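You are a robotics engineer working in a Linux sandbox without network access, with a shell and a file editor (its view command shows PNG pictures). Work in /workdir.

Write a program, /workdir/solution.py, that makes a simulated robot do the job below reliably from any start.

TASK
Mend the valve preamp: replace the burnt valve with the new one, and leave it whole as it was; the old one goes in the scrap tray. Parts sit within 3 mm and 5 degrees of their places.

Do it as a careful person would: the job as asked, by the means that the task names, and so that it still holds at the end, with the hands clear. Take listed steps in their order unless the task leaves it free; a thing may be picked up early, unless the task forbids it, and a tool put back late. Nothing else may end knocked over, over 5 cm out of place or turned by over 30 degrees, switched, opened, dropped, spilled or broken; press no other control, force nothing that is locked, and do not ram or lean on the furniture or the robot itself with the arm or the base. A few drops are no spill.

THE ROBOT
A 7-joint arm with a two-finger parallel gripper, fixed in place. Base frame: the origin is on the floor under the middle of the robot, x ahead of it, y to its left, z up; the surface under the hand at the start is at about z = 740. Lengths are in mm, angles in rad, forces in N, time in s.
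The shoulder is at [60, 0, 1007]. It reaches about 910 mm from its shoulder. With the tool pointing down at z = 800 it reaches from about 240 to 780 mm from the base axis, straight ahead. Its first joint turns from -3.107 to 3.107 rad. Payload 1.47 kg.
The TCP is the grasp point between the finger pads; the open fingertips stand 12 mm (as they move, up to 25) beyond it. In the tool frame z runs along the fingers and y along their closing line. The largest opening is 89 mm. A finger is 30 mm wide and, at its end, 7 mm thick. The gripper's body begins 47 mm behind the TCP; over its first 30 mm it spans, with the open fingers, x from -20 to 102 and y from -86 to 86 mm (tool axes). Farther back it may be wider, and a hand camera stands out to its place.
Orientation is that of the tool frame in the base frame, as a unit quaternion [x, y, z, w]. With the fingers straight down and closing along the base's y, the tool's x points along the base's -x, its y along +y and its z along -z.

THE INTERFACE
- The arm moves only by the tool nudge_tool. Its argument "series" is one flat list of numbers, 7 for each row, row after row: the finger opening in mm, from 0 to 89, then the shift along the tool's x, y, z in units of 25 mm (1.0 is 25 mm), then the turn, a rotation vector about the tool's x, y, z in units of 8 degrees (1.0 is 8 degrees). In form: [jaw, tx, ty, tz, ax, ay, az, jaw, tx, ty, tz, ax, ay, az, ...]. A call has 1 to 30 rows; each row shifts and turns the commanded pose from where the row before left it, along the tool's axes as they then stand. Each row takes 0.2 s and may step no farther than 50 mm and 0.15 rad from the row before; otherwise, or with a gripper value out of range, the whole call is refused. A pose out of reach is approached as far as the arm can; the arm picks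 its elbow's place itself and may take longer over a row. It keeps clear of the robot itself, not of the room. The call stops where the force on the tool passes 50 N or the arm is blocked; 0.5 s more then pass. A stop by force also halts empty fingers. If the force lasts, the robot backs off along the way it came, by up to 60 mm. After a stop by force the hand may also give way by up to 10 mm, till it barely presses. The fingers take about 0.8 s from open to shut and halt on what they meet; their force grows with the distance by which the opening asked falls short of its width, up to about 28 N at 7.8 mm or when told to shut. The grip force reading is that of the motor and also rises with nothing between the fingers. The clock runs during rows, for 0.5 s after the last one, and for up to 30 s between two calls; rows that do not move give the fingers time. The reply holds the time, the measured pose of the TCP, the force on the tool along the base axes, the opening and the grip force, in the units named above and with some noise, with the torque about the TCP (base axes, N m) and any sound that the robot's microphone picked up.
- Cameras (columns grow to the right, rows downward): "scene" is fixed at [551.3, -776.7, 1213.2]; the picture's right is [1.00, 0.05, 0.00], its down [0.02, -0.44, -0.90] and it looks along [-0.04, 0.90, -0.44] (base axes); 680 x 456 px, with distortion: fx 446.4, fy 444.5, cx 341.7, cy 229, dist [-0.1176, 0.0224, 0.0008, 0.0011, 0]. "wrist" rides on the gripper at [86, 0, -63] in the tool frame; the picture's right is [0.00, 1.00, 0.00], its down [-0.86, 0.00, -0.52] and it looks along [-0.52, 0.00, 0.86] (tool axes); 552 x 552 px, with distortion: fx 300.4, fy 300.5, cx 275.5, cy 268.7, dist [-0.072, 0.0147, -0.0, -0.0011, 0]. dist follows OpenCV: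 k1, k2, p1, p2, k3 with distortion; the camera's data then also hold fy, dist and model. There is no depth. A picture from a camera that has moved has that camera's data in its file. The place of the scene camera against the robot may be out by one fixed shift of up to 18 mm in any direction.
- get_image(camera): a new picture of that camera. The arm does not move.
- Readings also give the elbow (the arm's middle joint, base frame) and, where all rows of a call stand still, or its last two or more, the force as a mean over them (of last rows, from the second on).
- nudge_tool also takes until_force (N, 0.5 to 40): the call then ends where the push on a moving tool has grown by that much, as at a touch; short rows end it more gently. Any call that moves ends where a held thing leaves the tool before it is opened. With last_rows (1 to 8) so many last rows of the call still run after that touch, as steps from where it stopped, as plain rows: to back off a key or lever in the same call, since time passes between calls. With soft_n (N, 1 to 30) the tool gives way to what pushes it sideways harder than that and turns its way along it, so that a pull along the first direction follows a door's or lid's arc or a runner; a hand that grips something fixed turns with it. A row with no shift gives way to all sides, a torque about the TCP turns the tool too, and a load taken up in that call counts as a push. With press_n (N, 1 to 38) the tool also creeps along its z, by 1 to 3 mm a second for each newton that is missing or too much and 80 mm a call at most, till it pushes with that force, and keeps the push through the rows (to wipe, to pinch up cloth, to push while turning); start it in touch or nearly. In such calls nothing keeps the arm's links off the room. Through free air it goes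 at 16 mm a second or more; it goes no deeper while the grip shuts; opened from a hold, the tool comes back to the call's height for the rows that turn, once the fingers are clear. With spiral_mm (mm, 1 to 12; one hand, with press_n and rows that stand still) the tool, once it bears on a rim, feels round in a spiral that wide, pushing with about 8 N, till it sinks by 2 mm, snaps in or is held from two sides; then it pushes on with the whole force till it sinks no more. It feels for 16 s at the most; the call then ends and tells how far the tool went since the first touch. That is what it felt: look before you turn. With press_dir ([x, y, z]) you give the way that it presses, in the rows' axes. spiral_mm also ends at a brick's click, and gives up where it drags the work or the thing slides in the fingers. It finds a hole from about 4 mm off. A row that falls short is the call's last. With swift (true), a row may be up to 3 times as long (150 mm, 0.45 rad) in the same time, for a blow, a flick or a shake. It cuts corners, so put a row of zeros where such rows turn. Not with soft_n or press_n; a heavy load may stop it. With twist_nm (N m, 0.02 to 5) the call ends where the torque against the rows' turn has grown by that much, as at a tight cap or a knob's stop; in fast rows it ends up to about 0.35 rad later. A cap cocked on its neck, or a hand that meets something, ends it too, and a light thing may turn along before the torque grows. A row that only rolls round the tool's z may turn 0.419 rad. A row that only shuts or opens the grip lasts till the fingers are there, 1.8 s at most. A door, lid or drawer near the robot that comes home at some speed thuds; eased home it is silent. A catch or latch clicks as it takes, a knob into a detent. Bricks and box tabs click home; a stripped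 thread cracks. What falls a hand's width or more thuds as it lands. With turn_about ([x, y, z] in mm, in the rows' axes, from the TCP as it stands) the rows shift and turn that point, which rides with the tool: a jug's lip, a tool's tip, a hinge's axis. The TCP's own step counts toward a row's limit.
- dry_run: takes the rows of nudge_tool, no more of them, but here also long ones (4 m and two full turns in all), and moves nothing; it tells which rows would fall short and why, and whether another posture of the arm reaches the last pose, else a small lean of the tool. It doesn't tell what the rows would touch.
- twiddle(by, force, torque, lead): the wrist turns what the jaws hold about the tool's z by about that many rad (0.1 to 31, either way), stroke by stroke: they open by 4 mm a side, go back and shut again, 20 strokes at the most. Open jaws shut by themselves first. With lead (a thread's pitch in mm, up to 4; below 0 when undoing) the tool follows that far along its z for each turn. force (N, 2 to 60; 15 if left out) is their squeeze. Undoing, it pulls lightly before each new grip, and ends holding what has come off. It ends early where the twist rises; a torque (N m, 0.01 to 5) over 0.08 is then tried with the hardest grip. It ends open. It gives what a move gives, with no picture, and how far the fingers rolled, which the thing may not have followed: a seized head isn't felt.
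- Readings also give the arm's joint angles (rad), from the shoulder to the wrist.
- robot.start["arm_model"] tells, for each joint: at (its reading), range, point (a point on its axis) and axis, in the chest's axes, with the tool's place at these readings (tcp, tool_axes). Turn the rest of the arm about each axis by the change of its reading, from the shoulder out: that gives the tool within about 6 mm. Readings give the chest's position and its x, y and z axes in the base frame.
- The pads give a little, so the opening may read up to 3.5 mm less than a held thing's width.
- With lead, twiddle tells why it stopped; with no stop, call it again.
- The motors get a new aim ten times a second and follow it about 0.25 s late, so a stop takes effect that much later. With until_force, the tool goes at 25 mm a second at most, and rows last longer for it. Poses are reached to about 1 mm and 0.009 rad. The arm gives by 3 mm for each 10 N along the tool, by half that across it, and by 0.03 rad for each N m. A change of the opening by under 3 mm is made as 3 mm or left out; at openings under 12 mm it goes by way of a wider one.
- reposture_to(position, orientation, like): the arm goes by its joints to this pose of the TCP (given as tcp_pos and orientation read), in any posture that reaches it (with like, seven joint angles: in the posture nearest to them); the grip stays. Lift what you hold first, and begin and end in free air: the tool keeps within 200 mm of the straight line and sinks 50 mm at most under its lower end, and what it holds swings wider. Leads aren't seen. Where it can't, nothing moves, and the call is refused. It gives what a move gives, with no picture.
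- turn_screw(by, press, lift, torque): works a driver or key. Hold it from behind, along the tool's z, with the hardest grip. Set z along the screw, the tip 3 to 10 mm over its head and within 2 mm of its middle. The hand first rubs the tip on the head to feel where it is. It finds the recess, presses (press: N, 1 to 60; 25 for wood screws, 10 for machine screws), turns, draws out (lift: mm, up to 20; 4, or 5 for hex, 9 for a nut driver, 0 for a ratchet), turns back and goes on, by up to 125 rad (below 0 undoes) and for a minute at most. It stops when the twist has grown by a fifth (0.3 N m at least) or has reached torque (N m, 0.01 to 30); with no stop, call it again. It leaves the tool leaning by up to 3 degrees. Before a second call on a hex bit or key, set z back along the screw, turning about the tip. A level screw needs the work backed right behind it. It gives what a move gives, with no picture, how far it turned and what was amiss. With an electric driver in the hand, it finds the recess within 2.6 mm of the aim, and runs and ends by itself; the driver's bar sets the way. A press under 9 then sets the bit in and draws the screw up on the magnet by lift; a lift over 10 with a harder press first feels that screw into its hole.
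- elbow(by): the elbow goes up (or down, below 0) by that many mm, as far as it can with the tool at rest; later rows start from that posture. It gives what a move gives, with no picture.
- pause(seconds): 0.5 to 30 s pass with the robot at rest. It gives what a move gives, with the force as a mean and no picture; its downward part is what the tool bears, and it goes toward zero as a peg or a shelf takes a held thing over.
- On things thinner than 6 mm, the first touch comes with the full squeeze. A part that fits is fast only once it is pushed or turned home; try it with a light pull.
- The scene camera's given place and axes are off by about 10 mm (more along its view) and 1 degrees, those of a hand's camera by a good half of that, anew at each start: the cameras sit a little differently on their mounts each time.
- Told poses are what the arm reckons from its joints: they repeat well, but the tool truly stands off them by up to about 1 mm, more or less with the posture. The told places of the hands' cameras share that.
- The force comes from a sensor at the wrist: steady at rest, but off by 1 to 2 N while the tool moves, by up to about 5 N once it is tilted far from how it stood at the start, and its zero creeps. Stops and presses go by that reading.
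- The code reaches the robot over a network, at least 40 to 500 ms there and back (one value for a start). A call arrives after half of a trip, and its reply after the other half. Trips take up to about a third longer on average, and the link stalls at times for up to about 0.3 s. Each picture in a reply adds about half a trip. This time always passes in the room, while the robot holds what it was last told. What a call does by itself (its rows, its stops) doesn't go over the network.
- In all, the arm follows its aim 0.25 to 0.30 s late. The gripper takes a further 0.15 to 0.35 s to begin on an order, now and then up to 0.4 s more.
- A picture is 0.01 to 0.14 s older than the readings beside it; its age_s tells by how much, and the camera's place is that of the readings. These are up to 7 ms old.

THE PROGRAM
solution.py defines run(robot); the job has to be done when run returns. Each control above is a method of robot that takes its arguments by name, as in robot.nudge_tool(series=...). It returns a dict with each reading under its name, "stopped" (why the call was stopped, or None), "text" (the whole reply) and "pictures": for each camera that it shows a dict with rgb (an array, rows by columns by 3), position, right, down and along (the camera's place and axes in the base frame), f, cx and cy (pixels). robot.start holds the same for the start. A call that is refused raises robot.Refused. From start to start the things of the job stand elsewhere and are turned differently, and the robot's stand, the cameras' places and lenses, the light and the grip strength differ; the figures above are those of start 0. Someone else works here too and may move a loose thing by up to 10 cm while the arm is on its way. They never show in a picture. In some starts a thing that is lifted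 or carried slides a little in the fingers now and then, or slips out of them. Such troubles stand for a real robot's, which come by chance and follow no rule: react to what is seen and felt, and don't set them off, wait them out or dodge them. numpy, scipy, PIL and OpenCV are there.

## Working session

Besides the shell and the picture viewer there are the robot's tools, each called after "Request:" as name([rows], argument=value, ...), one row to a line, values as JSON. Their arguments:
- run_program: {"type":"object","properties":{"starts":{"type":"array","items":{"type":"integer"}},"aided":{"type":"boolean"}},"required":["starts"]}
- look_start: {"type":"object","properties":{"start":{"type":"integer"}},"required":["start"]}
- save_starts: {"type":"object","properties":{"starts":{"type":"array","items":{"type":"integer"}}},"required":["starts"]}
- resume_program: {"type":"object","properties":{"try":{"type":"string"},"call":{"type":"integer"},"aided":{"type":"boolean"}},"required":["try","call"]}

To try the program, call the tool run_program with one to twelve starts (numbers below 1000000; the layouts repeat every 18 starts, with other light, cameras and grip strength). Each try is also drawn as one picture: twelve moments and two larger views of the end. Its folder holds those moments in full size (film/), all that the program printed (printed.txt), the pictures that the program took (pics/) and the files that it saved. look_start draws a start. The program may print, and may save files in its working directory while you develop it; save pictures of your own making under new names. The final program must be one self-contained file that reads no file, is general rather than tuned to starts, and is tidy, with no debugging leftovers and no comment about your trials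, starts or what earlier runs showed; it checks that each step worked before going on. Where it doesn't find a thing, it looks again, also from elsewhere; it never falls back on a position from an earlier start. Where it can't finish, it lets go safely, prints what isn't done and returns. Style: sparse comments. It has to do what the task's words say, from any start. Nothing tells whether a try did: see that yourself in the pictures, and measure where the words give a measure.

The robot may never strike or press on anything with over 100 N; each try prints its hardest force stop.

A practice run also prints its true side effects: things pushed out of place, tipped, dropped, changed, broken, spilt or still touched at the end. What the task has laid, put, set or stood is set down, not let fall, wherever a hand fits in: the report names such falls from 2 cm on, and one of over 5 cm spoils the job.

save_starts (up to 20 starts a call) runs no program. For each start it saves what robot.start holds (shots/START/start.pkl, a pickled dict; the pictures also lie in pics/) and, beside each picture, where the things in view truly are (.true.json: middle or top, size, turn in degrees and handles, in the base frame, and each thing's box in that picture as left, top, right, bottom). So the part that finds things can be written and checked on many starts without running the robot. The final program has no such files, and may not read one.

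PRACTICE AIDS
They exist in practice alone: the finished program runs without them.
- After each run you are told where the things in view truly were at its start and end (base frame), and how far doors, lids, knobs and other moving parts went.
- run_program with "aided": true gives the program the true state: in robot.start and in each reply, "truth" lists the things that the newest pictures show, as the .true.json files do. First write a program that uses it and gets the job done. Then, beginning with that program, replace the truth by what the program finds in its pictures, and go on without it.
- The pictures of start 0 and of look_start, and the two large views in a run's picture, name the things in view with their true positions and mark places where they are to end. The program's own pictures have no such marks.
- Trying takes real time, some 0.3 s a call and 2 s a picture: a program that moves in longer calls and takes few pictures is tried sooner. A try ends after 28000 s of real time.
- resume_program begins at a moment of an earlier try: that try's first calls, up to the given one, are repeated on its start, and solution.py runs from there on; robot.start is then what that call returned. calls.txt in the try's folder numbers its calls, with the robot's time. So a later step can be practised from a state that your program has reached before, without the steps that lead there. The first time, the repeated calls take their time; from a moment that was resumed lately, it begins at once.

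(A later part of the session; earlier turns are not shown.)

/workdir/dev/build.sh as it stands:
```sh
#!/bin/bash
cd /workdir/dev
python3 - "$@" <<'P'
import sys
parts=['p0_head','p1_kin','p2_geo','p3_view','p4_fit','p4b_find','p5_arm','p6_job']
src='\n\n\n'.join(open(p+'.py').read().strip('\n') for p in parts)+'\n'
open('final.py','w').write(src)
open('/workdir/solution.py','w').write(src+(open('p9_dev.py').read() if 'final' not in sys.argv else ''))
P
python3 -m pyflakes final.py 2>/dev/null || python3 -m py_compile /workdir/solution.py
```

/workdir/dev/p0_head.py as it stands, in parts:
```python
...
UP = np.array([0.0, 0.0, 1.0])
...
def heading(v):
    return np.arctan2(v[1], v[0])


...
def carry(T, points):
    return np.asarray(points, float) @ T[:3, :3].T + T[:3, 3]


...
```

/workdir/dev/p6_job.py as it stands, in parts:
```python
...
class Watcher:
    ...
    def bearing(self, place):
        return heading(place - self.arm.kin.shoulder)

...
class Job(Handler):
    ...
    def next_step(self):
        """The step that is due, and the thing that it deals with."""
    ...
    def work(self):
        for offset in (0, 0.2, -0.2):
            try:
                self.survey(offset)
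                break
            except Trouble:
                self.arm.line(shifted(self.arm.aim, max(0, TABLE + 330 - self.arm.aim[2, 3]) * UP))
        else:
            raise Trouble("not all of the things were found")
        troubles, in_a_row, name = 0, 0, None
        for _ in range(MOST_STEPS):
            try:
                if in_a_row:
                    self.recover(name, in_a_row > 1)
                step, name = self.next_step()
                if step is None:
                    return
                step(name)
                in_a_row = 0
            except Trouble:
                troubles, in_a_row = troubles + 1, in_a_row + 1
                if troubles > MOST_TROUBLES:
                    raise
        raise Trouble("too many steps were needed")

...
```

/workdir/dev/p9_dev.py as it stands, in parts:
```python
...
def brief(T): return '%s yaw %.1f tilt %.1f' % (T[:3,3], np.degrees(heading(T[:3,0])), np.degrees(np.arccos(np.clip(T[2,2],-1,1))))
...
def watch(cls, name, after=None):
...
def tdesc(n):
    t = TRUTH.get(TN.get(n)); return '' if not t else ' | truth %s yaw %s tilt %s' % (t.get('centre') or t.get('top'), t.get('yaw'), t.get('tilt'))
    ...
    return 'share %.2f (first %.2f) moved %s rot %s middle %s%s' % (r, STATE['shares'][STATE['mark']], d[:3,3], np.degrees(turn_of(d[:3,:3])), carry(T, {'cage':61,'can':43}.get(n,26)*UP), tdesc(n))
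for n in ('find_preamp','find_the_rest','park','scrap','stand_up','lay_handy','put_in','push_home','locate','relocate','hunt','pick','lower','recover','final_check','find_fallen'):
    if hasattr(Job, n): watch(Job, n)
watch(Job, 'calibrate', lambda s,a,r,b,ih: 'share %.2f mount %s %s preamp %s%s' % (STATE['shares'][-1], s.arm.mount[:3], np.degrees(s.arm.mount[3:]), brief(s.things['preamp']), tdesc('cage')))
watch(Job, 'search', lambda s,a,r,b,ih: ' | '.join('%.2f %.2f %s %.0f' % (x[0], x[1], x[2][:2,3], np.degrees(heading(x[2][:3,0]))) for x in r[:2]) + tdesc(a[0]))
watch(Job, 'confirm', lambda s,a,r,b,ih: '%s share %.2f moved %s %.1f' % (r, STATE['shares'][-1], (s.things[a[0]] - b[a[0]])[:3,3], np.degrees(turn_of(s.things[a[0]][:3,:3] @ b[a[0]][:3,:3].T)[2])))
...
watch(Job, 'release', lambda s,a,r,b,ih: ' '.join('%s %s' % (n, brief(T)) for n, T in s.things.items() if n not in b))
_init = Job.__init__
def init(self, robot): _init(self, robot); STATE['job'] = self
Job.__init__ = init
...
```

```bash
cd /workdir; cat dev/p3_view.py dev/p4_fit.py
```

```text
# ---------------------------------------------------------------- pictures

def nudged(T, step):
    """T after a shift and a turn along its own axes."""
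    return T @ pose(step[:3], turn(step[3:]))


class View:
    """One picture with its camera. The mount is the correction of the camera's told place."""

    def __init__(self, picture, tool=None, opening=89.0):
        self.rgb = np.asarray(picture["rgb"], np.float32)
        axes = np.array([picture["right"], picture["down"], picture["along"]]).T
        self.told = pose(picture["position"], turn(turn_of(axes)))
        self.mount = np.zeros(6)
        self.focal = np.array([picture["f"], picture.get("fy", picture["f"])])
        self.middle = np.array([picture["cx"], picture["cy"]])
        self.dist = np.array(picture.get("dist", np.zeros(5)), float)
        self.tool, self.opening = tool, opening
        self.size = np.array(self.rgb.shape[1::-1])
        self.smooth = cv2.GaussianBlur(self.rgb, (0, 0), 0.7)

    @property
    def camera(self):
        return nudged(self.told, self.mount)

    @property
    def eye(self):
        return self.camera[:3, 3]

    def pixels(self, points, camera=None):
        p = carry(inverse(self.camera if camera is None else camera), points)
        depth = np.maximum(p[..., 2], 1e-3)
        x, y = np.clip(p[..., 0] / depth, -1.6, 1.6), np.clip(p[..., 1] / depth, -1.6, 1.6)
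        k1, k2, p1, p2, k3 = self.dist
        r2 = x * x + y * y
        k = 1 + r2 * (k1 + r2 * (k2 + r2 * k3))
        bent = np.stack([x * k + 2 * p1 * x * y + p2 * (r2 + 2 * x * x),
                         y * k + p1 * (r2 + 2 * y * y) + 2 * p2 * x * y], -1)
        return bent * self.focal + self.middle

    def sample(self, image, pixels):
        flat = pixels.reshape(-1, 2).astype(np.float32)
        padded = np.zeros((-(-len(flat) // 1024) * 1024, 2), np.float32)
        padded[:len(flat)] = flat
        values = cv2.remap(image, padded.reshape(-1, 1024, 2), None, cv2.INTER_LINEAR, borderMode=cv2.BORDER_REPLICATE)
        return values.reshape((-1,) + image.shape[2:])[:len(flat)].reshape(pixels.shape[:-1] + image.shape[2:])

    def shows(self, points, things, margin=2.0):
        """Which points lie in the picture, hidden neither by the hand nor by the things."""
        uv = self.pixels(points)
        seen = ((uv > 3) & (uv < self.size - 4)).all(1)
        groups = [(T, COVER[name], margin) for name, T in things.items()]
        if self.tool is not None:
            groups.append((self.tool, finger_solids(self.opening) + PALM[:1], margin))
        for T, solids, grow in groups:
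            back = inverse(T)
            eye, local = carry(back, self.eye), carry(back, points[seen])
            hidden = np.zeros(len(local), bool)
            for solid in solids:
                hidden |= solid.hides(eye, local, grow)
            seen[seen] = ~hidden
        return seen


# ---------------------------------------------------------------- fitting outlines

# How the colour changes across an edge, from outside to inside.
ANY = np.zeros(3)
LIGHT = np.array([1.0, 1.0, 1.0]) / 3
DARK = -LIGHT
YELLOW = np.array([0.4, 0.6, -1.0]) * 0.7
BLACK = np.array([-1.2, -0.2, 0.7])


def edge(points, along, inward, cue, weight):
    """Rows of point, tangent, way to the inside, cue and weight."""
    n = len(points)
    return np.hstack([points] + [np.broadcast_to(v, (n, 3)) for v in (along, inward, cue)] + [np.full((n, 1), weight)])


def rim(width, depth, z, cue, x=0.0, y=0.0, weight=1.0, n=12, inward=None):
    sides = []
    for k in range(4):
        out, along = rz(k * np.pi / 2)[:, :2].T
        half, length = (width / 2, depth) if k % 2 == 0 else (depth / 2, width)
        points = [x, y, z] + half * out + np.outer(np.linspace(-0.42, 0.42, n) * length, along)
        sides.append(edge(points, along, -out if inward is None else inward, cue, weight))
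    return np.vstack(sides)


def ring(diameter, z, cue, x=0.0, y=0.0, weight=1.0, n=32, inward=None):
    a = np.linspace(0, 2 * np.pi, n, endpoint=False)
    out = np.c_[np.cos(a), np.sin(a), 0 * a]
    return edge([x, y, z] + out * diameter / 2, np.cross(UP, out), -out if inward is None else inward, cue, weight)


def flanks(eye, diameter, z0, z1, cue, weight=1.0, n=8):
    """Where the sight lines graze a cylinder."""
    off = np.arccos(min(1, diameter / 2 / (np.hypot(*eye[:2]) + 1e-6)))
    sides = [rz(heading(eye) + side * off)[:, 0] for side in (-1, 1)]
    return np.vstack([edge(out * diameter / 2 + np.outer(np.linspace(z0, z1, n), UP), UP, -out, cue, weight)
                      for out in sides])


def dome(eye, diameter, top, cue):
    """Where the sight lines graze the round end of a cylinder."""
    middle = (top - diameter / 2) * UP
    sight, sine = unit(eye - middle), diameter / 2 / np.linalg.norm(eye - middle)
    out = turn(np.outer(np.linspace(-1.3, 1.3, 20), sight)) @ unit(UP - sight * sight[2] + 1e-9)
    return edge(middle + (out * np.sqrt(1 - sine ** 2) + sight * sine) * diameter / 2, np.cross(sight, out), -out, cue, 1)


def shoulder(eye, diameter, z, radius, cue):
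    """Where the sight lines graze the rounded upper edge of a cylinder."""
    rows = ring(diameter - 2 * radius, z - radius, cue)
    out, sight = -rows[:, 6:9], eye - rows[:, :3]
    slope = np.arctan2(-(out * sight).sum(1), sight[:, 2])[:, None]
    rows[:, :3] += radius * (out * np.cos(slope) + UP * np.sin(slope))
    return rows[(slope[:, 0] > -0.1) & (slope[:, 0] < 1.5)]


def cage_outline(eye):
    roof, foot = rim(80.6, 80.6, 100, DARK), rim(81.2, 81.2, 0.6, DARK, weight=0.7, inward=UP)
    facing = ((eye - roof[:, :3]) * roof[:, 6:9]).sum(1) < 0
    roof[facing, 2] = 97.8
    corners = sorted((rz(k * np.pi / 2) @ [39.6, 39.6, 0] for k in range(4)),
                     key=lambda corner: wrap(heading(corner - eye) - heading(-eye)))
    posts = [edge(corner + np.outer(np.linspace(12, 90, 10), UP), UP, -corner, DARK, 0.7) for corner in corners[::3]]
    return np.vstack([roof, foot[facing], *posts, shoulder(eye, 26, 122, 2.5, YELLOW),
                      ring(25.8, 108.7, YELLOW, weight=0.5, inward=UP)])


def valve_outline(eye):
    cap = ring(29, 51.2, ANY, weight=0.7)
    return np.vstack([ring(32, 0, BLACK, n=40, inward=UP), ring(32, 20.3, ANY, weight=0.6), flanks(eye, 32, 2, 19, BLACK),
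                      flanks(eye, 29, 26, 50, DARK, 0.4), cap[cap[:, 6:9] @ unit(eye * [1, 1, 0]) < -0.3],
                      dome(eye, 29.2, 68.4, ANY)])


OUTLINES = {
    "preamp": lambda eye: np.vstack([rim(239.6, 149.3, 53, ANY, 50, 12.1, 0.3, 20),
                                     ring(27.6, 90, LIGHT, 110, -30, 0.5)]),
    "plate": lambda eye: rim(71, 71, 56.9, LIGHT, n=16),
    "socket": lambda eye: np.vstack([ring(35.9, 75.3, ANY), ring(20.4, 75.3, DARK)]),
    "cage": cage_outline,
    "can": lambda eye: np.vstack([ring(41, 87, LIGHT, n=40), ring(13.5, 87, DARK, n=20),
                                  flanks(eye, 41, 4, 80, ANY, 0.3), ring(41, 0, ANY, weight=0.3, inward=UP)]),
    "old valve": valve_outline,
    "new valve": valve_outline,
    "holder": lambda eye: np.vstack([rim(70.3, 70.3, 23, LIGHT), rim(21.4, 21.4, 23, DARK, n=4)]),
    "tray": lambda eye: rim(140, 100, 24.5, YELLOW),
    "leaflet": lambda eye: np.vstack(
        [edge(np.linspace([-200, 1, 3], [200, 1, 3], 30), [1, 0, 0], LEAN, LIGHT, 1)]
        + [edge([x, 0, 0] + np.outer(np.arange(10, 200, 12), LEAN), LEAN, [-x, 0, 0], LIGHT, 1) for x in (-210, 210)]),
}
LEAN = unit([0, 134, 265])
OWNER = {"plate": "preamp", "socket": "preamp"}


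def trace(view, rows, T, reach):
    """Look across each edge point for the edge. Returns the place found, the way across and the trust."""
    points = carry(T, rows[:, :3])
    uv = view.pixels(points)
    along = unit(view.pixels(points + 0.2 * rows[:, 3:6] @ T[:3, :3].T) - uv + 1e-9)
    inward = view.pixels(points + 0.2 * rows[:, 6:9] @ T[:3, :3].T) - uv
    across = along[:, ::-1] * [1, -1]
    across *= np.where((across * inward).sum(1) < 0, -1, 1)[:, None]
    t = np.arange(-reach - 1, reach + 1.1, 0.5)
    probes = uv[:, None, None] + t[:, None, None] * across[:, None, None] + np.array([-1.5, 0, 1.5])[:, None] * along[:, None, None]
    profile = view.sample(view.smooth, probes).mean(2)
    level = ndimage.uniform_filter1d(profile, 13, axis=1, mode="nearest")[:, 1:-1]
    slope = profile[:, 2:] - profile[:, :-2]
    cue = rows[:, None, 9:12]

    def strength(change):
        return np.where(cue.any(2), (change * cue).sum(2), np.linalg.norm(change, axis=2) / 1.7)

    s = strength(slope / (level + 12))
    peaks = (s[:, 1:-1] >= s[:, :-2]) & (s[:, 1:-1] > s[:, 2:]) & (s[:, 1:-1] > 0.012)
    trust = np.where(peaks, s[:, 1:-1] / (np.abs(s[:, 1:-1]) + 0.06), 0)
    k = (trust * np.exp(-(t[2:-2] / reach) ** 2)).argmax(1)
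    i = np.arange(len(k))
    sharp = strength(slope / (level[i, k + 1][:, None] + 12))
    k2 = np.clip(k + np.argmax([sharp[i, k + d] for d in range(3)], 0), 1, sharp.shape[1] - 2)
    a, b, c = (sharp[i, k2 + d] for d in (-1, 0, 1))
    offset = t[1:-1][k2] + 0.5 * np.clip((a - c) / np.minimum(2 * (a - 2 * b + c), -1e-6), -1, 1)
    return uv + offset[:, None] * across, across, trust[i, k]


def visible_outline(view, name, T, things):
    rows = OUTLINES[name](carry(inverse(T), view.eye))
    points = carry(T, rows[:, :3])
    seen = view.shows(points, without(things, name, OWNER.get(name, name)))
    eye = carry(inverse(T), view.eye)
    for solid in OWN_COVER[OWNER.get(name, name)]:
        seen &= ~solid.hides(eye, rows[:, :3], -0.35)
    return rows[seen]


def fit(parts, views, things, frame, slack, reaches=(10, 7, 5, 3, 2.5, 2), mount_slack=0.0):
    """Move the parts as one body, within the slack along the frame's axes, till their outlines match the views.

    Returns the motion and the share of the outline that was found. With mount_slack the views' mount is fitted too.
    """
    slack = np.r_[slack, np.broadcast_to(mount_slack, 6)]
    free = np.flatnonzero(slack)
    x = np.zeros(12)
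    mounts = [view.mount for view in views]

    def motion(x):
        return nudged(frame, x[:6]) @ inverse(frame)

    share = 0.0
    for reach in reaches:
        moved = {name: motion(x) @ T for name, T in parts.items()}
        around = {**things, **{name: T for name, T in moved.items() if name in SOLIDS}}
        found = []
        for view, mount in zip(views, mounts):
            view.mount = mount + x[6:]
            for name, T in moved.items():
                rows = visible_outline(view, name, T, around)
                if len(rows):
                    found.append((view, mount, carry(parts[name], rows[:, :3]), *trace(view, rows, T, reach), rows[:, 12]))
        if sum(len(f[2]) for f in found) < 10:
            return np.eye(4), 0.0

        def misses(x):
            M = motion(x)
            return np.concatenate([((view.pixels(carry(M, points), nudged(view.told, mount + x[6:])) - uv) * across).sum(1)
                                   for view, mount, points, uv, across, _, _ in found])

        trust, weight = (np.concatenate([f[k] for f in found]) for k in (5, 6))
        r = misses(x)
        J = np.array([misses(x + 1e-3 * slack * (np.arange(12) == k)) - r for k in free]).T / 1e-3
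        step = np.zeros(len(free))
        for scale in reach * np.array([1, 0.6, 0.4, 0.3, 0.3]):
            w = trust * weight / (1 + ((r + J @ step) / scale) ** 2) ** 2 / (0.5 + scale) ** 2
            step = -np.linalg.solve(J.T @ (J * w[:, None]) + np.eye(len(free)), J.T @ (w * r) + x[free] / slack[free])
        x[free] += step * slack[free]
        share = np.average(np.minimum(trust / 0.45, 1) * (np.abs(r + J @ step) < 1.3), weights=weight)
    for view, mount in zip(views, mounts):
        view.mount = mount + x[6:]
    return motion(x), share


FLAT = [10, 10, 0, 0, 0, 0.15]


def stripe_angle(view, T, things):
    """By how much a valve's white stripe is turned from where its pose has it, and how sure that is."""
    eye = carry(inverse(T), view.eye)
    angles = heading(eye) + rad(np.arange(-80, 80.1, 0.5))
    out = 16.9 * np.c_[np.cos(angles), np.sin(angles), 0 * angles]
    points = carry(T, out[:, None] + np.outer(np.arange(4, 17), UP))
    seen = view.shows(points.reshape(-1, 3), things).reshape(points.shape[:2]).mean(1) > 0.8
    seen &= (out @ eye > 16.9 ** 2)
    light = np.percentile(view.sample(view.smooth, view.pixels(points)).min(2), 40, axis=1)
    inside = ndimage.uniform_filter1d(light, 15)
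    beside = np.maximum(np.roll(inside, 27), np.roll(inside, -27))
    contrast = np.log((inside + 6) / (beside + 6)) * ndimage.minimum_filter1d(seen, 61, mode="constant")
    k = contrast.argmax()
    near = slice(max(k - 24, 0), k + 25)
    lit = ramp(light[near], beside[k], 0.3 * beside[k] + 0.7 * inside[k] + 1e-3) + 1e-9
    return wrap(np.average(angles[near], weights=lit) + np.pi / 2), contrast[k]
```

```bash
cd /workdir; cat dev/p4b_find.py dev/p5_arm.py
```

```text
# ---------------------------------------------------------------- finding things

def free_pixels(view, things, grow=5):
    """Mask of the picture without the hand and the things."""
    mask = np.ones(view.rgb.shape[:2], np.uint8)
    groups = [(T, SOLIDS[name]) for name, T in things.items()]
    if view.tool is not None:
        groups.append((view.tool, finger_solids(view.opening) + PALM[:1]))
    for T, solids in groups:
        for solid in solids:
            points = carry(T, solid.skin(max(8, solid.half.max() / 6)))
            points = points[(points - view.eye) @ view.camera[:3, 2] > 10]
            if len(points):
                cv2.fillConvexPoly(mask, cv2.convexHull(view.pixels(points).astype(np.int32)), 0)
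    return cv2.erode(mask, np.ones((2 * grow + 1,) * 2, np.uint8)).astype(np.float32)


def colours(view):
    """Lightness, warmth (red over blue) and pinkness (the lack of green) of each pixel."""
    r, g, b = np.log(view.smooth + 6).transpose(2, 0, 1)
    return (r + g + b) / 3, r - b, r + b - 2 * g


def wood_pink(views):
    """The table's pinkness: the commonest in these pictures."""
    values = np.concatenate([cv2.blur(colours(view)[2], (7, 7))[free_pixels(view, {}) > 0] for view in views])
    counts, bounds = np.histogram(values, 160, (-0.4, 0.4))
    return bounds[ndimage.gaussian_filter1d(counts.astype(float), 3).argmax()]


def cues(view, wood, things):
    """Maps, from 0 to 1, of how each pixel differs from the table around it."""
    light, warm, pink = colours(view)
    pink = pink - wood
    red, yellow = ramp(pink, 0.2, 0.4), ramp(-pink, 0.33, 0.55)
    soft = cv2.GaussianBlur(light, (0, 0), 1.2)
    rough = cv2.blur(np.hypot(*np.gradient(soft)), (5, 5))
    table = ramp(np.abs(cv2.blur(pink, (7, 7))), 0.12, 0.06) * ramp(rough, 0.055, 0.03)
    free = free_pixels(view, things)
    plain = table * free + 1e-4
    plain *= ramp(warm - np.average(warm, weights=plain), -0.25, -0.1) + 1e-4
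    width = int(np.clip(120 * view.focal[0] / (view.eye[2] - TABLE), 60, 400))

    def blur(image):
        return cv2.blur(cv2.blur(image, (width, width)), (width, width))

    light, warm = (image - blur(image * plain) / blur(plain) for image in (light, warm))
    grey, dark = ramp(-warm, 0.08, 0.2) * (1 - red), ramp(-light, 0.25, 0.6)
    maps = dict(red=red, yellow=yellow, grey=grey, dark=dark, table=table * ramp(-warm, 0.25, 0.15),
                tan=ramp(light, 0.15, 0.4) * (1 - grey) * (1 - yellow), pale=grey * (1 - dark),
                rough=ramp(rough, 0.025, 0.07), plain=1 - np.maximum(red, yellow))
    return {name: image.astype(np.float32) for name, image in maps.items()}, free


def patch(cue, z, width, depth, x=0.0, y=0.0, band=None, wanted=True):
    return cue, z, np.array([width, depth]) / 2, np.array([x, y]), band, wanted


def around(cue, z, width, depth, band, x=0.0, y=0.0):
    return patch(cue, z, width + 2 * band, depth + 2 * band, x, y, band, False)


LYING = pose([-26, 0, 16.4], ry(rad(91.7)) @ rz(np.pi))
# The ways in which a loose thing can rest: its look, and its pose against the place on the floor.
RESTS = {"cage": [("cage", pose()), ("lying cage", pose([-50, 0, 40.5], ry(np.pi / 2) @ rz(np.pi)))],
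         "can": [("can", pose()), ("lying can", pose([-43.5, 0, 20.5], ry(np.pi / 2) @ rz(np.pi)))],
         "old valve": [("valve", LYING)], "new valve": [("valve", LYING)]}
# For each look: the grid's pitch, its symmetry, and what shows at which height.
LOOKS = {
    "preamp": (6, 1, [patch("red", 54, 232, 142, 50, 12, band=22), around("red", 40, 256, 166, 24, 50, 12),
                      patch("red", 54, 30, 130, 62, 12), patch("grey", 104, 44, 54, 120, 37),
                      patch("grey", 91, 16, 16, 110, -30)]),
    "cage": (3, 4, [patch("yellow", 122, 15, 15), patch("grey", 101, 72, 72, band=16),
                    around("yellow", 122, 40, 40, 12), around("grey", 101, 90, 90, 10)]),
    "can": (2, 4, [patch("pale", 86, 30, 30, band=6), patch("dark", 86, 8, 8), around("pale", 86, 46, 46, 8)]),
    "valve": (3, 2, [patch("grey", 18, 60, 16), patch("rough", 18, 70, 28), around("grey", 15, 84, 40, 10),
                     patch("table", 5, 124, 80, band=12)]),
    "lying can": (3, 2, [patch("grey", 38, 76, 14), patch("table", 20, 80, 34, wanted=False), around("grey", 20, 100, 56, 12)]),
    "lying cage": (4, 1, [patch("yellow", 46, 10, 18, 65), patch("grey", 60, 90, 70), around("grey", 40, 160, 130, 12)]),
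    "holder": (3, 4, [patch("tan", 22, 62, 62, band=12), patch("tan", 22, 14, 14, wanted=False),
                      around("tan", 22, 80, 80, 14)]),
    "tray": (4, 2, [patch("yellow", 15, 130, 90), around("yellow", 15, 156, 116, 16)]),
    "leaflet": (6, 1, [patch("red", 64, 116, 30, 134, 32), patch("red", 58, 100, 12, 0, 29),
                       patch("plain", 12, 400, 10, 0, 6), patch("plain", 118, 400, 10, 0, 60),
                       patch("table", 0, 400, 30, 0, -35), patch("pale", 14, 400, 10, 0, 7)]),
}


class Chart:
    """The views' cue maps, laid out on a level grid."""

    def __init__(self, views, wood, things, centre, radius, pitch):
        self.views, self.maps = views, [cues(view, wood, things) for view in views]
        line = np.arange(-radius, radius + 1, pitch)
        self.grid = np.stack(np.meshgrid(centre[0] + line, centre[1] + line), -1)

    def layer(self, cue, z, unseen=0.25):
        total, count = unseen * 1e-3, 1e-3
        for view, (maps, free) in zip(self.views, self.maps):
            uv = view.pixels(np.dstack([self.grid, np.full(self.grid.shape[:2], z)]))
            seen = view.sample(free, uv) * ((uv > 0) & (uv < view.size - 1)).all(2)
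            total, count = total + seen * view.sample(maps[cue], uv), count + seen
        return (total / count).astype(np.float32)


def candidates(look, views, wood, things, centre, radius, floor=TABLE, count=4):
    """The best places on a level floor for a look, with their scores."""
    pitch, symmetry, patches = LOOKS[look]
    extent = max(np.linalg.norm(half + np.abs(at)) for _, _, half, at, _, _ in patches)
    chart = Chart(views, wood, things, centre, radius + extent, pitch)
    layers = [chart.layer(cue, floor + z) for cue, z, *_ in patches]
    line = np.arange(-int(extent / pitch) - 1, int(extent / pitch) + 2) * pitch
    offsets = np.stack(np.meshgrid(line, line), -1)
    yaws = np.arange(0, 2 * np.pi / symmetry, min(rad(15), 2 * pitch / extent))
    scores = np.ones((len(yaws),) + layers[0].shape, np.float32)
    for score, yaw in zip(scores, yaws):
        for layer, (_, _, half, at, band, wanted) in zip(layers, patches):
            depth = (half - np.abs(offsets @ rz(yaw)[:2, :2] - at)).min(2)
            kernel = ramp(depth, -pitch / 2, pitch / 2) * (ramp(band - depth, -pitch / 2, pitch / 2) if band else 1)
            mean = cv2.filter2D(layer, -1, (kernel / kernel.sum()).astype(np.float32))
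            score *= 0.05 + 0.95 * (mean if wanted else 1 - mean)
    scores *= np.linalg.norm(chart.grid - centre[:2], axis=2) < radius
    found = []
    for _ in range(count):
        k, i, j = np.unravel_index(scores.argmax(), scores.shape)
        found.append((scores[k, i, j] ** (1 / len(patches)), pose([*chart.grid[i, j], floor], rz(yaws[k]))))
        alike = np.abs(wrap(yaws - yaws[k], 2 * np.pi / symmetry)) < 0.8
        scores[alike] *= np.linalg.norm(chart.grid - chart.grid[i, j], axis=2) > extent / 2
    return found


def table_map(views, wood, things):
    """Grid of places, and how far each lies inside the bare table top. Only there do the views' grains coincide."""
    pitch = 4
    chart = Chart(views, wood, things, np.array([60.0, 0.0]), 900, pitch)
    points = np.dstack([chart.grid, np.full(chart.grid.shape[:2], TABLE)])
    grains = []
    for view, (_, free) in zip(views, chart.maps):
        uv = view.pixels(points)
        seen = (view.sample(free, uv) > 0.99) & ((uv > 2) & (uv < view.size - 3)).all(2)
        seen = (seen & (((points - view.eye) ** 2).sum(2) < 2000 * (view.eye[2] - TABLE))).astype(np.float32)
        light = np.log(view.sample(cv2.GaussianBlur(view.smooth, (0, 0), 1), uv).mean(2) + 6) * seen
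        fine, coarse = (cv2.GaussianBlur(light, (0, 0), s) / (cv2.GaussianBlur(seen, (0, 0), s) + 1e-4) for s in (0.75, 3))
        grains.append((np.clip(fine - coarse, -0.05, 0.05), seen))
    alike, unlike, count = 0, 0, 1e-6
    for (a, seen_a), (b, seen_b) in combinations(grains, 2):
        both = seen_a * seen_b
        ab, aa, bb, share = (cv2.blur(image * both, (15, 15)) for image in (a * b, a * a, b * b, 1))
        weight = both * (share > 0.5)
        alike += weight * ab / np.sqrt(np.abs(aa * bb) + 1e-12)
        unlike += weight * np.sqrt(np.abs(aa + bb - 2 * ab) / (share + 1e-6))
        count += weight
    under = gap(points + 2 * UP, without(things, "leaflet"), table=False)
    sure = ndimage.distance_transform_edt((alike > 0.25 * count) & (unlike < 0.02 * count) | (under < 50)) * pitch > 20
    labels, _ = ndimage.label(sure)
    sure = np.isin(labels, np.setdiff1d(labels[under < 0], 0)) | (gap(points + 2 * UP, things, table=False) < 0)
    inside = np.zeros(sure.shape, np.uint8)
    cv2.fillConvexPoly(inside, cv2.convexHull(cv2.findNonZero(sure.astype(np.uint8))), 1)
    return points[::2, ::2], (ndimage.distance_transform_edt(inside) * pitch)[::2, ::2]


def agree(views, wood, P):
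    """The hand camera's mount and the preamp's pose that suit all views of the closed preamp, and how well."""
    loose = np.array([6, 6, 9, 0.015, 0.015, 0.015])
    knob = (SEAT["cage"] + 122) * UP
    sightings = []
    for view in views:
        view.mount = np.zeros(6)
        if view.shows(carry(P, [knob]), {}, 8)[0]:
            (score, T), = candidates("cage", [view], wood, {}, P[:2, 3], 50, TABLE + SEAT["cage"], 1)
            if score > 0.6:
                sightings.append((view, view.pixels(carry(T, 122 * UP))))

    def misses(x):
        place = carry(P, knob) + [*x[6:], 0]
        return np.concatenate([(view.pixels(place, nudged(view.told, x[:6] * loose)) - uv) / 3 for view, uv in sightings]
                              + [x[:6] / 2, x[6:] / 30])

    x = optimize.least_squares(misses, np.zeros(8), loss="soft_l1").x
    rng = np.random.default_rng(0)
    for attempt in range(12):
        for view in views:
            view.mount = (x[:6] + rng.normal(size=6) * 0.05 * attempt) * loose
        T = shifted(P, [*x[6:], 0])
        for names, reaches in ((["cage"], (14, 10, 6, 4)), (["cage", "preamp"], (8, 5, 3, 2, 2))):
            things = {"preamp": T, "cage": shifted(T, SEAT["cage"] * UP)}
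            motion, share = fit({name: things[name] for name in names}, views, things, T, FLAT, reaches, loose)
            T = motion @ T
        if share > 0.7:
            break
    return share, views[0].mount, T
# ---------------------------------------------------------------- the arm

class Arm:
    def __init__(self, robot):
        self.robot = robot
        self.kin = Kinematics(robot.start)
        self.things = {}
        self.held = None
        self.in_hand = None
        self.mount = np.zeros(6)
        self.sounds = ""
        self.note(robot.start)
        self.aim = self.tool.copy()
        self.jaw = 89.0
        picture = robot.start["pictures"]["wrist"]
        self.told_lens = inverse(self.tool) @ View(picture).told

    @property
    def lens(self):
        return nudged(self.told_lens, self.mount)

    def note(self, reply):
        self.reply = reply
        self.tool = pose(reply["tcp_pos"], Rotation.from_quat(reply["orientation"]).as_matrix())
        self.joints = np.array(reply["joint angles"])
        self.width = reply["width"]
        self.force = np.array(reply["force"])
        self.sounds += str(reply.get("heard") or "")
        if reply["stopped"]:
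            self.aim = self.tool.copy()
        return reply["stopped"]

    def picture(self, camera="wrist"):
        picture = self.robot.get_image(camera=camera)["pictures"][camera]
        if camera != "wrist":
            return View(picture)
        view = View(picture, self.tool, self.width)
        view.mount = self.mount
        return view

    def line(self, goal, step=35.0, **options):
        """Move straight to a pose. Returns why it stopped, if it did."""
        shift, spin = goal[:3, 3] - self.aim[:3, 3], turn_of(self.aim[:3, :3].T @ goal[:3, :3])
        n = int(max(1, np.ceil(np.linalg.norm(shift) / step), np.ceil(np.linalg.norm(spin) / 0.1)))
        rows = [[self.jaw, *((self.aim[:3, :3] @ turn(spin * i / n)).T @ shift / n / 25), *(spin / n / rad(8))]
                for i in range(n)]
        self.aim = goal.copy()
        for i in range(0, n, 30):
            stopped = self.note(self.robot.nudge_tool(series=np.ravel(rows[i:i + 30]).tolist(), **options))
            if stopped:
                return stopped
        return None

    def settle(self, goal, within=0.4):
        """Move to a pose in free air and take out the arm's own error."""
        self.line(goal, 20)
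        for _ in range(4):
            if apart(self.tool, goal) < within:
                break
            self.line(pose(self.aim[:3, 3] + 0.8 * (goal[:3, 3] - self.tool[:3, 3]), goal[:3, :3]))

    def grip(self, opening):
        self.jaw = float(opening)
        self.note(self.robot.nudge_tool(series=[self.jaw, 0, 0, 0, 0, 0, 0]))

    def clearance(self, q, opening, things, load=None):
        """Least gap of the fingers, and of the rest of the arm with its load, at each posture."""
        T, joints, _ = self.kin.forward(np.asarray(q))
        fingers = np.vstack([s.skin(15) for s in finger_solids(opening)])
        body = PALM_POINTS if load is None else np.vstack([PALM_POINTS, load])
        along = np.linspace(0, 1, 7)[:, None]
        links = np.concatenate([joints[:, a, None] * (1 - along) + joints[:, b, None] * along
                                for a, b in ((1, 3), (3, 5))], 1)
        rest = np.minimum(gap(spread(T, body), things).min(1), gap(links, things).min(1) - 75)
        return gap(spread(T, fingers), things).min(1), rest

    def load(self):
        if self.held:
            return carry(self.in_hand, np.vstack([s.skin(18) for s in SOLIDS[self.held]]))
        return None

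    def route(self, goal, q):
        """Heights by which to rise before and to come down after the sweep of the joints."""
        opening = max(self.width, self.jaw)
        ends = self.clearance([self.joints, q], opening, self.things, self.load())
        need = np.minimum(np.minimum(*ends) - 3, 30)
        rises = [0, 40, 80, 130, 190, 260]
        starts = [shifted(self.aim, h * UP) for h in rises]
        goals = [shifted(goal, h * UP) for h in rises]
        qa, ca = self.kin.solve(starts, self.joints)
        qb, cb = self.kin.solve(goals, q)
        qa[0], ca[0] = self.joints, 0
        s = np.linspace(0, 1, 25)[:, None]
        wanted = np.interp(s[:, 0], [0, 0.25, 0.75, 1], [need[0], 30, 30, need[1]])
        if apart(self.aim, goal) < 100:
            wanted = np.minimum(wanted, need.max())
        best = None
        for i, j in sorted(np.ndindex(6, 6), key=sum):
            if np.isfinite(ca[i] + cb[j]):
                gaps = np.minimum(*self.clearance(qa[i] * (1 - s) + qb[j] * s, opening, self.things, self.load()))
                spare = (gaps - wanted).min()
                if spare >= 0:
                    return starts[i], goals[j], qb[j]
                if gaps.min() > min(8, need.min()) and (best is None or spare > best[0]):
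                    best = spare, starts[i], goals[j], qb[j]
        if best is None:
            raise NoWay("no free way for the arm")
        return best[1:]

    def travel(self, goal, q=None):
        if q is None:
            (q,), (cost,) = self.kin.solve([goal])
            if not np.isfinite(cost):
                raise NoWay("a place is out of reach")
        start, end, q_end = self.route(goal, q)
        if apart(start, self.aim) > 1:
            self.expect(self.line(start))
        q_start = self.joints.copy()
        legs = int(np.ceil(np.abs(q_end - q_start)[:6].max() / 1.1 + 1e-6))
        for k in range(1, legs + 1):
            like = q_start + (q_end - q_start) * k / legs
            self.sweep(end if k == legs else self.kin.forward(like[None])[0][0], like)
        if apart(end, goal) > 1:
            self.expect(self.line(goal))

    def sweep(self, goal, like):
        try:
            reply = self.robot.reposture_to(position=goal[:3, 3].tolist(), like=like.tolist(),
                                            orientation=Rotation.from_matrix(goal[:3, :3]).as_quat().tolist())
        except self.robot.Refused:
            for T in self.kin.forward(np.linspace(self.joints, like, 5)[1:-1])[0]:
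                self.expect(self.line(T))
            self.expect(self.line(goal))
        else:
            self.aim = goal.copy()
            self.expect(self.note(reply))

    def check_load(self):
        if self.held and self.width < WIDTH[self.held] - 6:
            raise Trouble(f"the {self.held} has left the hand")

    def expect(self, stopped):
        self.check_load()
        if stopped:
            raise Trouble("the arm was stopped: " + stopped)

    def viewpoint(self, target, azimuth, pitch, distance):
        """Tool pose for the camera to look at a point along an azimuth, pitched under the horizon."""
        along = self.lens[:3, 2]
        R = rz(azimuth) @ ry(pitch - np.arctan2(along[2], -along[0])) @ DOWN
        return pose(target - distance * R @ along - R @ self.lens[:3, 3], R)

    def look(self, target, distance, pitches=(90, 75, 60, 45), azimuth=None, sector=np.pi, things=None, aim=0.0):
        """Take the handiest free view of a point, from within a sector of azimuths if given."""
        target = np.asarray(target, float)
        azimuths = (azimuth or 0.0) + np.linspace(-sector, sector, 2 * int(sector / 0.27) + 3)
        options = [(a, k, extra) for a in azimuths for k in range(len(pitches)) for extra in (0, 50, 110)]
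        poses = np.array([self.viewpoint(target, a, rad(pitches[k]), distance + extra) for a, k, extra in options])
        q, cost = self.kin.solve(poses)
        cost += [0.5 * k + extra / 40 + aim * abs(a - azimuths.mean()) for a, k, extra in options]
        cost += 0.15 * np.abs(q - self.joints).max(1)
        blockers = self.things if things is None else things
        around = target + np.array([[0, 0, 0], [30, 0, 0], [-30, 0, 0], [0, 30, 0], [0, -30, 0]])
        best = None
        for i in np.argsort(cost):
            if not np.isfinite(cost[i]) or (best and cost[i] > best[0]):
                break
            if np.min(self.clearance(q[i:i + 1], max(self.width, self.jaw), self.things, self.load())) < 25:
                continue
            eye = (poses[i] @ self.lens)[:3, 3]
            hidden = np.zeros(len(around), bool)
            for name, T in blockers.items():
                for solid in SOLIDS[name]:
                    hidden |= solid.hides(carry(inverse(T), eye), carry(inverse(T), around))
            if best is None or cost[i] + 2 * hidden.sum() < best[0]:
                best = cost[i] + 2 * hidden.sum(), i
        if best is None:
            raise NoWay("no free place to look from")
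        self.travel(poses[best[1]], q[best[1]])
        return self.picture()
```

```bash
cd /workdir; cat dev/sim.py dev/rl.py dev/sum.sh
```

```text
"""offline planning check"""
from rl import *
import time,traceback,multiprocessing as mp
LAY=pickle.load(open('/workdir/dev/layouts.pkl','rb')); ST=pickle.load(open('/workdir/shots/0/start.pkl','rb'))
class R: start=ST
def fake(things,stripe,log):
    job=C.Job(R); arm=job.arm; job.things.update({n:T.copy() for n,T in things.items()}); K=arm.kin
    def go(T,like):
        (q,),(c,)=K.solve([T],like)
        if not np.isfinite(c): log.append('UNREACH')
        arm.joints=q; arm.tool=T.copy(); arm.aim=T.copy()
    def line(goal,step=35,**o):
        go(goal,arm.joints)
        if o.get('until_force',0)>20: arm.sounds+='snap'
    def grip(o): arm.jaw=o; arm.width=o if o else job.wanted
    arm.line=line; arm.sweep=go; arm.grip=grip; arm.picture=lambda camera='wrist':None; job.wanted=0
    job.confirm=lambda *a,**k:True; job.follow=lambda v:1; job.locate=lambda n:None; job.check=lambda *a:None
    job.lower=lambda T,*a:line(T@C.inverse(arm.in_hand))
    pk=job.pick
    def pick(n,G): job.wanted=C.WIDTH[n]; log.append('%s/%.0f'%(n[:3],np.degrees(np.arctan2(-G[2,0],-G[2,2])))); pk(n,G)
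    job.pick=pick
    st=[stripe]
    def sa(view,T,things):
        eye=C.carry(C.inverse(T),(arm.tool@arm.lens)[:3,3]); a=st[0]
        if abs(C.wrap(C.heading(eye)-(a-np.pi/2)))>C.rad(55): return 0,0
        st[0]=0; return a,1
    C.stripe_angle=sa
    ln=np.arange(-900,901,8.); g=np.stack(np.meshgrid(60+ln,ln),-1); pts=np.dstack([g,np.full(g.shape[:2],740.)])
    m=(C.gap(pts+2*C.UP,things,False)<60).astype(np.uint8); P=things['preamp']; side=C.rz(C.heading(things['leaflet'][:3,0]))[:2,0]
    for s in(-1,1): m|=np.linalg.norm(g-(P[:2,3]+side*(480*s+50)+C.rz(np.pi/2)[:2,:2]@side*60),axis=2)<100
    h=np.zeros_like(m); cv2.fillConvexPoly(h,cv2.convexHull(cv2.findNonZero(m)),1)
    job.table=pts,C.ndimage.distance_transform_edt(h)*8
    go(C.pose(P[:3,3]+330*C.UP,C.rz(job.bearing(P)+np.pi)@C.DOWN),None)
    return job
def layout(k):
    th={n:T.copy() for n,T in LAY[k%18].items()}; rng=np.random.default_rng(k)
    if k>=18:
        P=th['preamp']; S=C.pose(P[:3,3])@C.pose(rotation=C.rz(rng.uniform(-.3,.3)))@C.pose(-P[:3,3])
        for n in ('preamp','cage','can','old valve'): th[n]=S@th[n]
        for n,r,room in (('holder',80,25),('tray',80,15),('new valve',150,12)):
            for _ in range(300):
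                T=th[n]; T=C.pose(T[:3,3]+[*rng.uniform(-r,r,2),0],C.rz(rng.uniform(-3.2,3.2) if n=='new valve' else rng.uniform(-.4,.4))@T[:3,:3])
                if C.gap(C.carry(T,np.vstack([s.skin(10) for s in C.SOLIDS[n]])),C.without(th,n),False).min()>room and 380<np.linalg.norm(T[:2,3]-[60,0])<{'holder':825}.get(n,795): th[n]=T; break
    return th,rng.uniform(-3.14,3.14)
def one(k):
    log=[]; th,s=layout(k); job=fake(th,s,log); t=time.time()
    try:
        for i in range(22):
            name,step=job.next_step()
            if step is None: return k,True,log,time.time()-t
            step()
        log.append('LOOP')
    except C.Trouble as e: log.append('!! %s @%s'%(e,'>'.join(f.name for f in traceback.extract_tb(e.__traceback__)[2:])))
    return k,False,log,time.time()-t
if __name__=='__main__':
    ks=range(int(sys.argv[1]),int(sys.argv[2])) if sys.argv[1]!='-' else [int(a) for a in sys.argv[2:]]
    with mp.Pool(2) as p: res=p.map(one,ks,1)
    for k,ok,log,t in res:
        if not ok or len(ks)<=18 or 'UNREACH' in log: print(k,ok,' '.join(log)[-200:],'%.0fs'%t)
    print(sum(r[1] for r in res),'/',len(res))
"""tools for logs of real runs"""
import sys,glob,pickle,importlib
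sys.path.insert(0,'/workdir/dev')
import numpy as np, cv2
np.set_printoptions(precision=2,suppress=True,linewidth=200)
import final as C
def load(run):
    f=glob.glob(('/workdir/runs/%s*/log.pkl'%run).replace('/*',''))[0]
    return pickle.load(open(f,'rb'))
def view(e):
    v=C.View(e['pic'],e['tool'] if e['camera']=='wrist' else None,e['width'])
    if e['camera']=='wrist': v.mount=e['mount']
    return v
def overlay(v,parts,things={},centre=None,half=120,sc=2,colour=(0,255,0),im=None):
    if im is None: im=cv2.resize(v.rgb[...,::-1].astype(np.uint8),None,fx=sc,fy=sc,interpolation=cv2.INTER_CUBIC)
    around={**things,**{n:T for n,T in parts.items() if n in C.SOLIDS}}
    for n,T in parts.items():
        rows=C.visible_outline(v,n,T,around)
        for u in v.pixels(C.carry(T,rows[:,:3])):
            cv2.circle(im,tuple(np.round(((u+0.5)*sc-0.5)*16).astype(int)),16,colour,-1,cv2.LINE_AA,4)
    if centre is not None:
        c=np.clip(v.pixels(np.array(centre,float)),half,v.size-half).astype(int)
        im=im[int((c[1]-half)*sc):int((c[1]+half)*sc),int((c[0]-half)*sc):int((c[0]+half)*sc)]
    return im
def sheet(ims,cols,out='/workdir/m.png'):
    h=max(i.shape[0] for i in ims); w=max(i.shape[1] for i in ims)
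    ims=[cv2.copyMakeBorder(i,0,h-i.shape[0],0,w-i.shape[1],0) for i in ims]
    while len(ims)%cols: ims.append(np.zeros_like(ims[0]))
    cv2.imwrite(out,np.vstack([np.hstack(ims[i:i+cols]) for i in range(0,len(ims),cols)]))
def show(L,idx,cols=3,sc=1):
    ims=[]
    for i in idx:
        e=L[i]; v=view(e); parts=dict(e['things'])
        if e['held']: parts[e['held']]=e['tool']@e['in_hand']
        im=overlay(v,parts,sc=sc); cv2.putText(im,'%d %s'%(i,' '.join(s for s in e['stack'] if s not in('g','call','picture','run','<lambda>','work','look'))[-50:]),(4,16),0,0.5,(255,255,255),1); ims.append(im)
    sheet(ims,cols)
if __name__=='__main__':
    L=load(sys.argv[1]); idx=[int(a) for a in sys.argv[4:]] or range(len(L))
    show(L,idx,int(sys.argv[2]),float(sys.argv[3]))
def fit_dims(make,p0,obs,owner=lambda p:[],reaches=(8,6,4,3,2,2),prior=5.):
    p=np.array(p0,float)
    for reach in reaches:
        found=[]
        for v,T,things in obs:
            eye=C.carry(C.inverse(T),v.eye); rows=make(p,eye)
            seen=v.shows(C.carry(T,rows[:,:3]),things)
            for s in owner(p): seen&=~s.hides(eye,rows[:,:3],-0.35)
            if seen.sum(): found.append((v,T,eye,seen,*C.trace(v,rows[seen],T,reach)))
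        def res(p): return np.concatenate([((v.pixels(C.carry(T,make(p,eye)[seen][:,:3]))-uv)*ac).sum(1) for v,T,eye,seen,uv,ac,tr in found])
        tr=np.concatenate([f[-1] for f in found]); r=res(p); J=np.array([res(p+0.01*e)-r for e in np.eye(len(p))]).T/0.01
        st=np.zeros(len(p))
        for sc in reach*np.array([1,.6,.4,.3,.3]):
            w=tr/(1+((r+J@st)/sc)**2)**2
            st=-np.linalg.solve(J.T@(J*w[:,None])+np.eye(len(p))/prior**2,J.T@(w*r))
        p+=st
    r=r+J@st
    return p,round(np.mean(np.abs(r)<1),2),round(np.median(np.abs(r)),2),len(r)
def recal(run):
    L=load(run); n=next(i for i,e in enumerate(L) if 'inspect_lying' in e['stack']); k=max(i for i in range(n) if 'calibrate' in L[i]['stack'])
    s,m,P=C.agree([view(e) for e in L[1:k+1]],L[n]['wood'],L[n]['things']['preamp'])
    for e in L: e['mount']=m
    return L,P,s
def step_of(e): return [s for s in e['stack'] if s not in('g','call','picture','look')][-1]
#!/bin/bash
for d in /workdir/runs/$1*; do echo "--- $(basename $d): pecks $(awk '/== lower/{n=0;f=1} f&&/touch/{n++} /release|!!/{if(f)printf "%d ",n-1;f=0}' $d/log.txt) | $(tail -1 $d/log.txt)"; grep -E '!!|False|left the|thud|crack|INJECT|find_fallen' $d/log.txt | grep -v -E '!! (park|scrap|put_in|stand_up|lay_handy|recover)' | cut -c1-${2:-130} | uniq | head -${3:-12}; done
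```

```bash
cd /workdir; python3 - <<'P'
s=open('dev/p9_dev.py').read()
s=s.replace("""for n in ('find_preamp','find_the_rest','park','scrap','stand_up','lay_handy','put_in','push_home','locate','relocate','hunt','pick','lower','recover','final_check','find_fallen'):""",
"""for n in ('survey','park','scrap','stand_up','lay_handy','find_stripe','put_in','push_home','locate','relocate','hunt','pick','lower','recover','set_aside','withdraw'):""")
s=s.replace("""' | '.join('%.2f %.2f %s %.0f' % (x[0], x[1], x[2][:2,3], np.degrees(heading(x[2][:3,0]))) for x in r[:2]) + tdesc(a[0]))""",
"""'%.2f %.2f %s %.0f' % (r[0], r[1], r[2][:2,3], np.degrees(heading(r[2][:3,0]))) + tdesc(a[0]))
watch(Job, 'best_rest', lambda s,a,r,b,ih: 'starts %d share %.2f %s middle %s' % (len(a[2]), r[0], brief(r[1]), carry(r[1], {'cage':61,'can':43}.get(a[0],26)*UP)) + tdesc(a[0]))""")
s=s.replace("""_init = Job.__init__""","""#INJECT
_init = Job.__init__""")
open('dev/p9_dev.py','w').write(s)
s=open('dev/sim.py').read()
s=s.replace("job.bearing(P)","job.bearing(P[:3,3])").replace("name,step=job.next_step()","step,name=job.next_step()").replace("            step()\n","            step(name)\n")
s=s.replace("job.check=lambda *a:None","job.scenery=lambda n:{}")
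open('dev/sim.py','w').write(s)
P
dev/build.sh; export OMP_NUM_THREADS=1; cd dev; time python3 sim.py 0 18
```

```text
0 True new/45 cag/-0 can/-0 old/45 new/-0 can/-0 cag/-0 15s
1 True new/45 cag/-0 can/-0 old/62 new/-0 can/-0 cag/-0 14s
2 True new/110 new/45 cag/-0 can/-0 old/52 new/-0 can/-0 cag/-0 19s
3 True new/110 new/45 cag/-0 can/-0 old/52 new/24 can/-0 cag/-0 12s
4 True new/45 cag/-0 can/-0 old/52 new/12 new/24 new/12 can/-0 cag/-0 14s
5 True new/90 new/45 cag/-0 can/-0 old/45 new/12 can/-0 cag/-0 16s
6 True new/52 cag/-0 can/-0 old/45 new/36 new/24 can/-0 cag/-0 14s
7 True new/45 cag/-0 can/-0 old/45 new/-0 can/-0 cag/-0 14s
8 True new/52 cag/-0 can/-0 old/62 new/24 new/24 can/-0 cag/-0 15s
9 True new/45 cag/-0 can/-0 old/45 new/-0 new/-0 can/-0 cag/-0 17s
10 True new/52 cag/-0 can/-0 old/52 new/-0 can/-0 cag/-0 15s
11 True new/110 new/45 cag/-0 can/-0 old/45 new/-0 can/-0 cag/-0 20s
12 True new/70 new/45 cag/-0 can/-0 old/52 new/24 new/24 can/-0 cag/-0 15s
13 True new/90 new/45 cag/-0 can/-0 old/72 new/12 new/12 can/-0 cag/-0 18s
14 True new/-90 new/45 cag/-0 can/-0 old/45 new/12 can/-0 cag/-0 18s
15 True new/-110 new/45 cag/-0 can/-0 old/52 new/36 can/-0 cag/-0 14s
16 True new/110 new/45 cag/-0 can/-0 old/52 new/-0 can/-0 cag/-0 19s
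17 True new/45 cag/-0 can/-0 old/45 new/12 new/12 can/-0 cag/-0 16s
18 / 18
real	2m29.020s
user	4m39.240s
sys	0m4.878s
```

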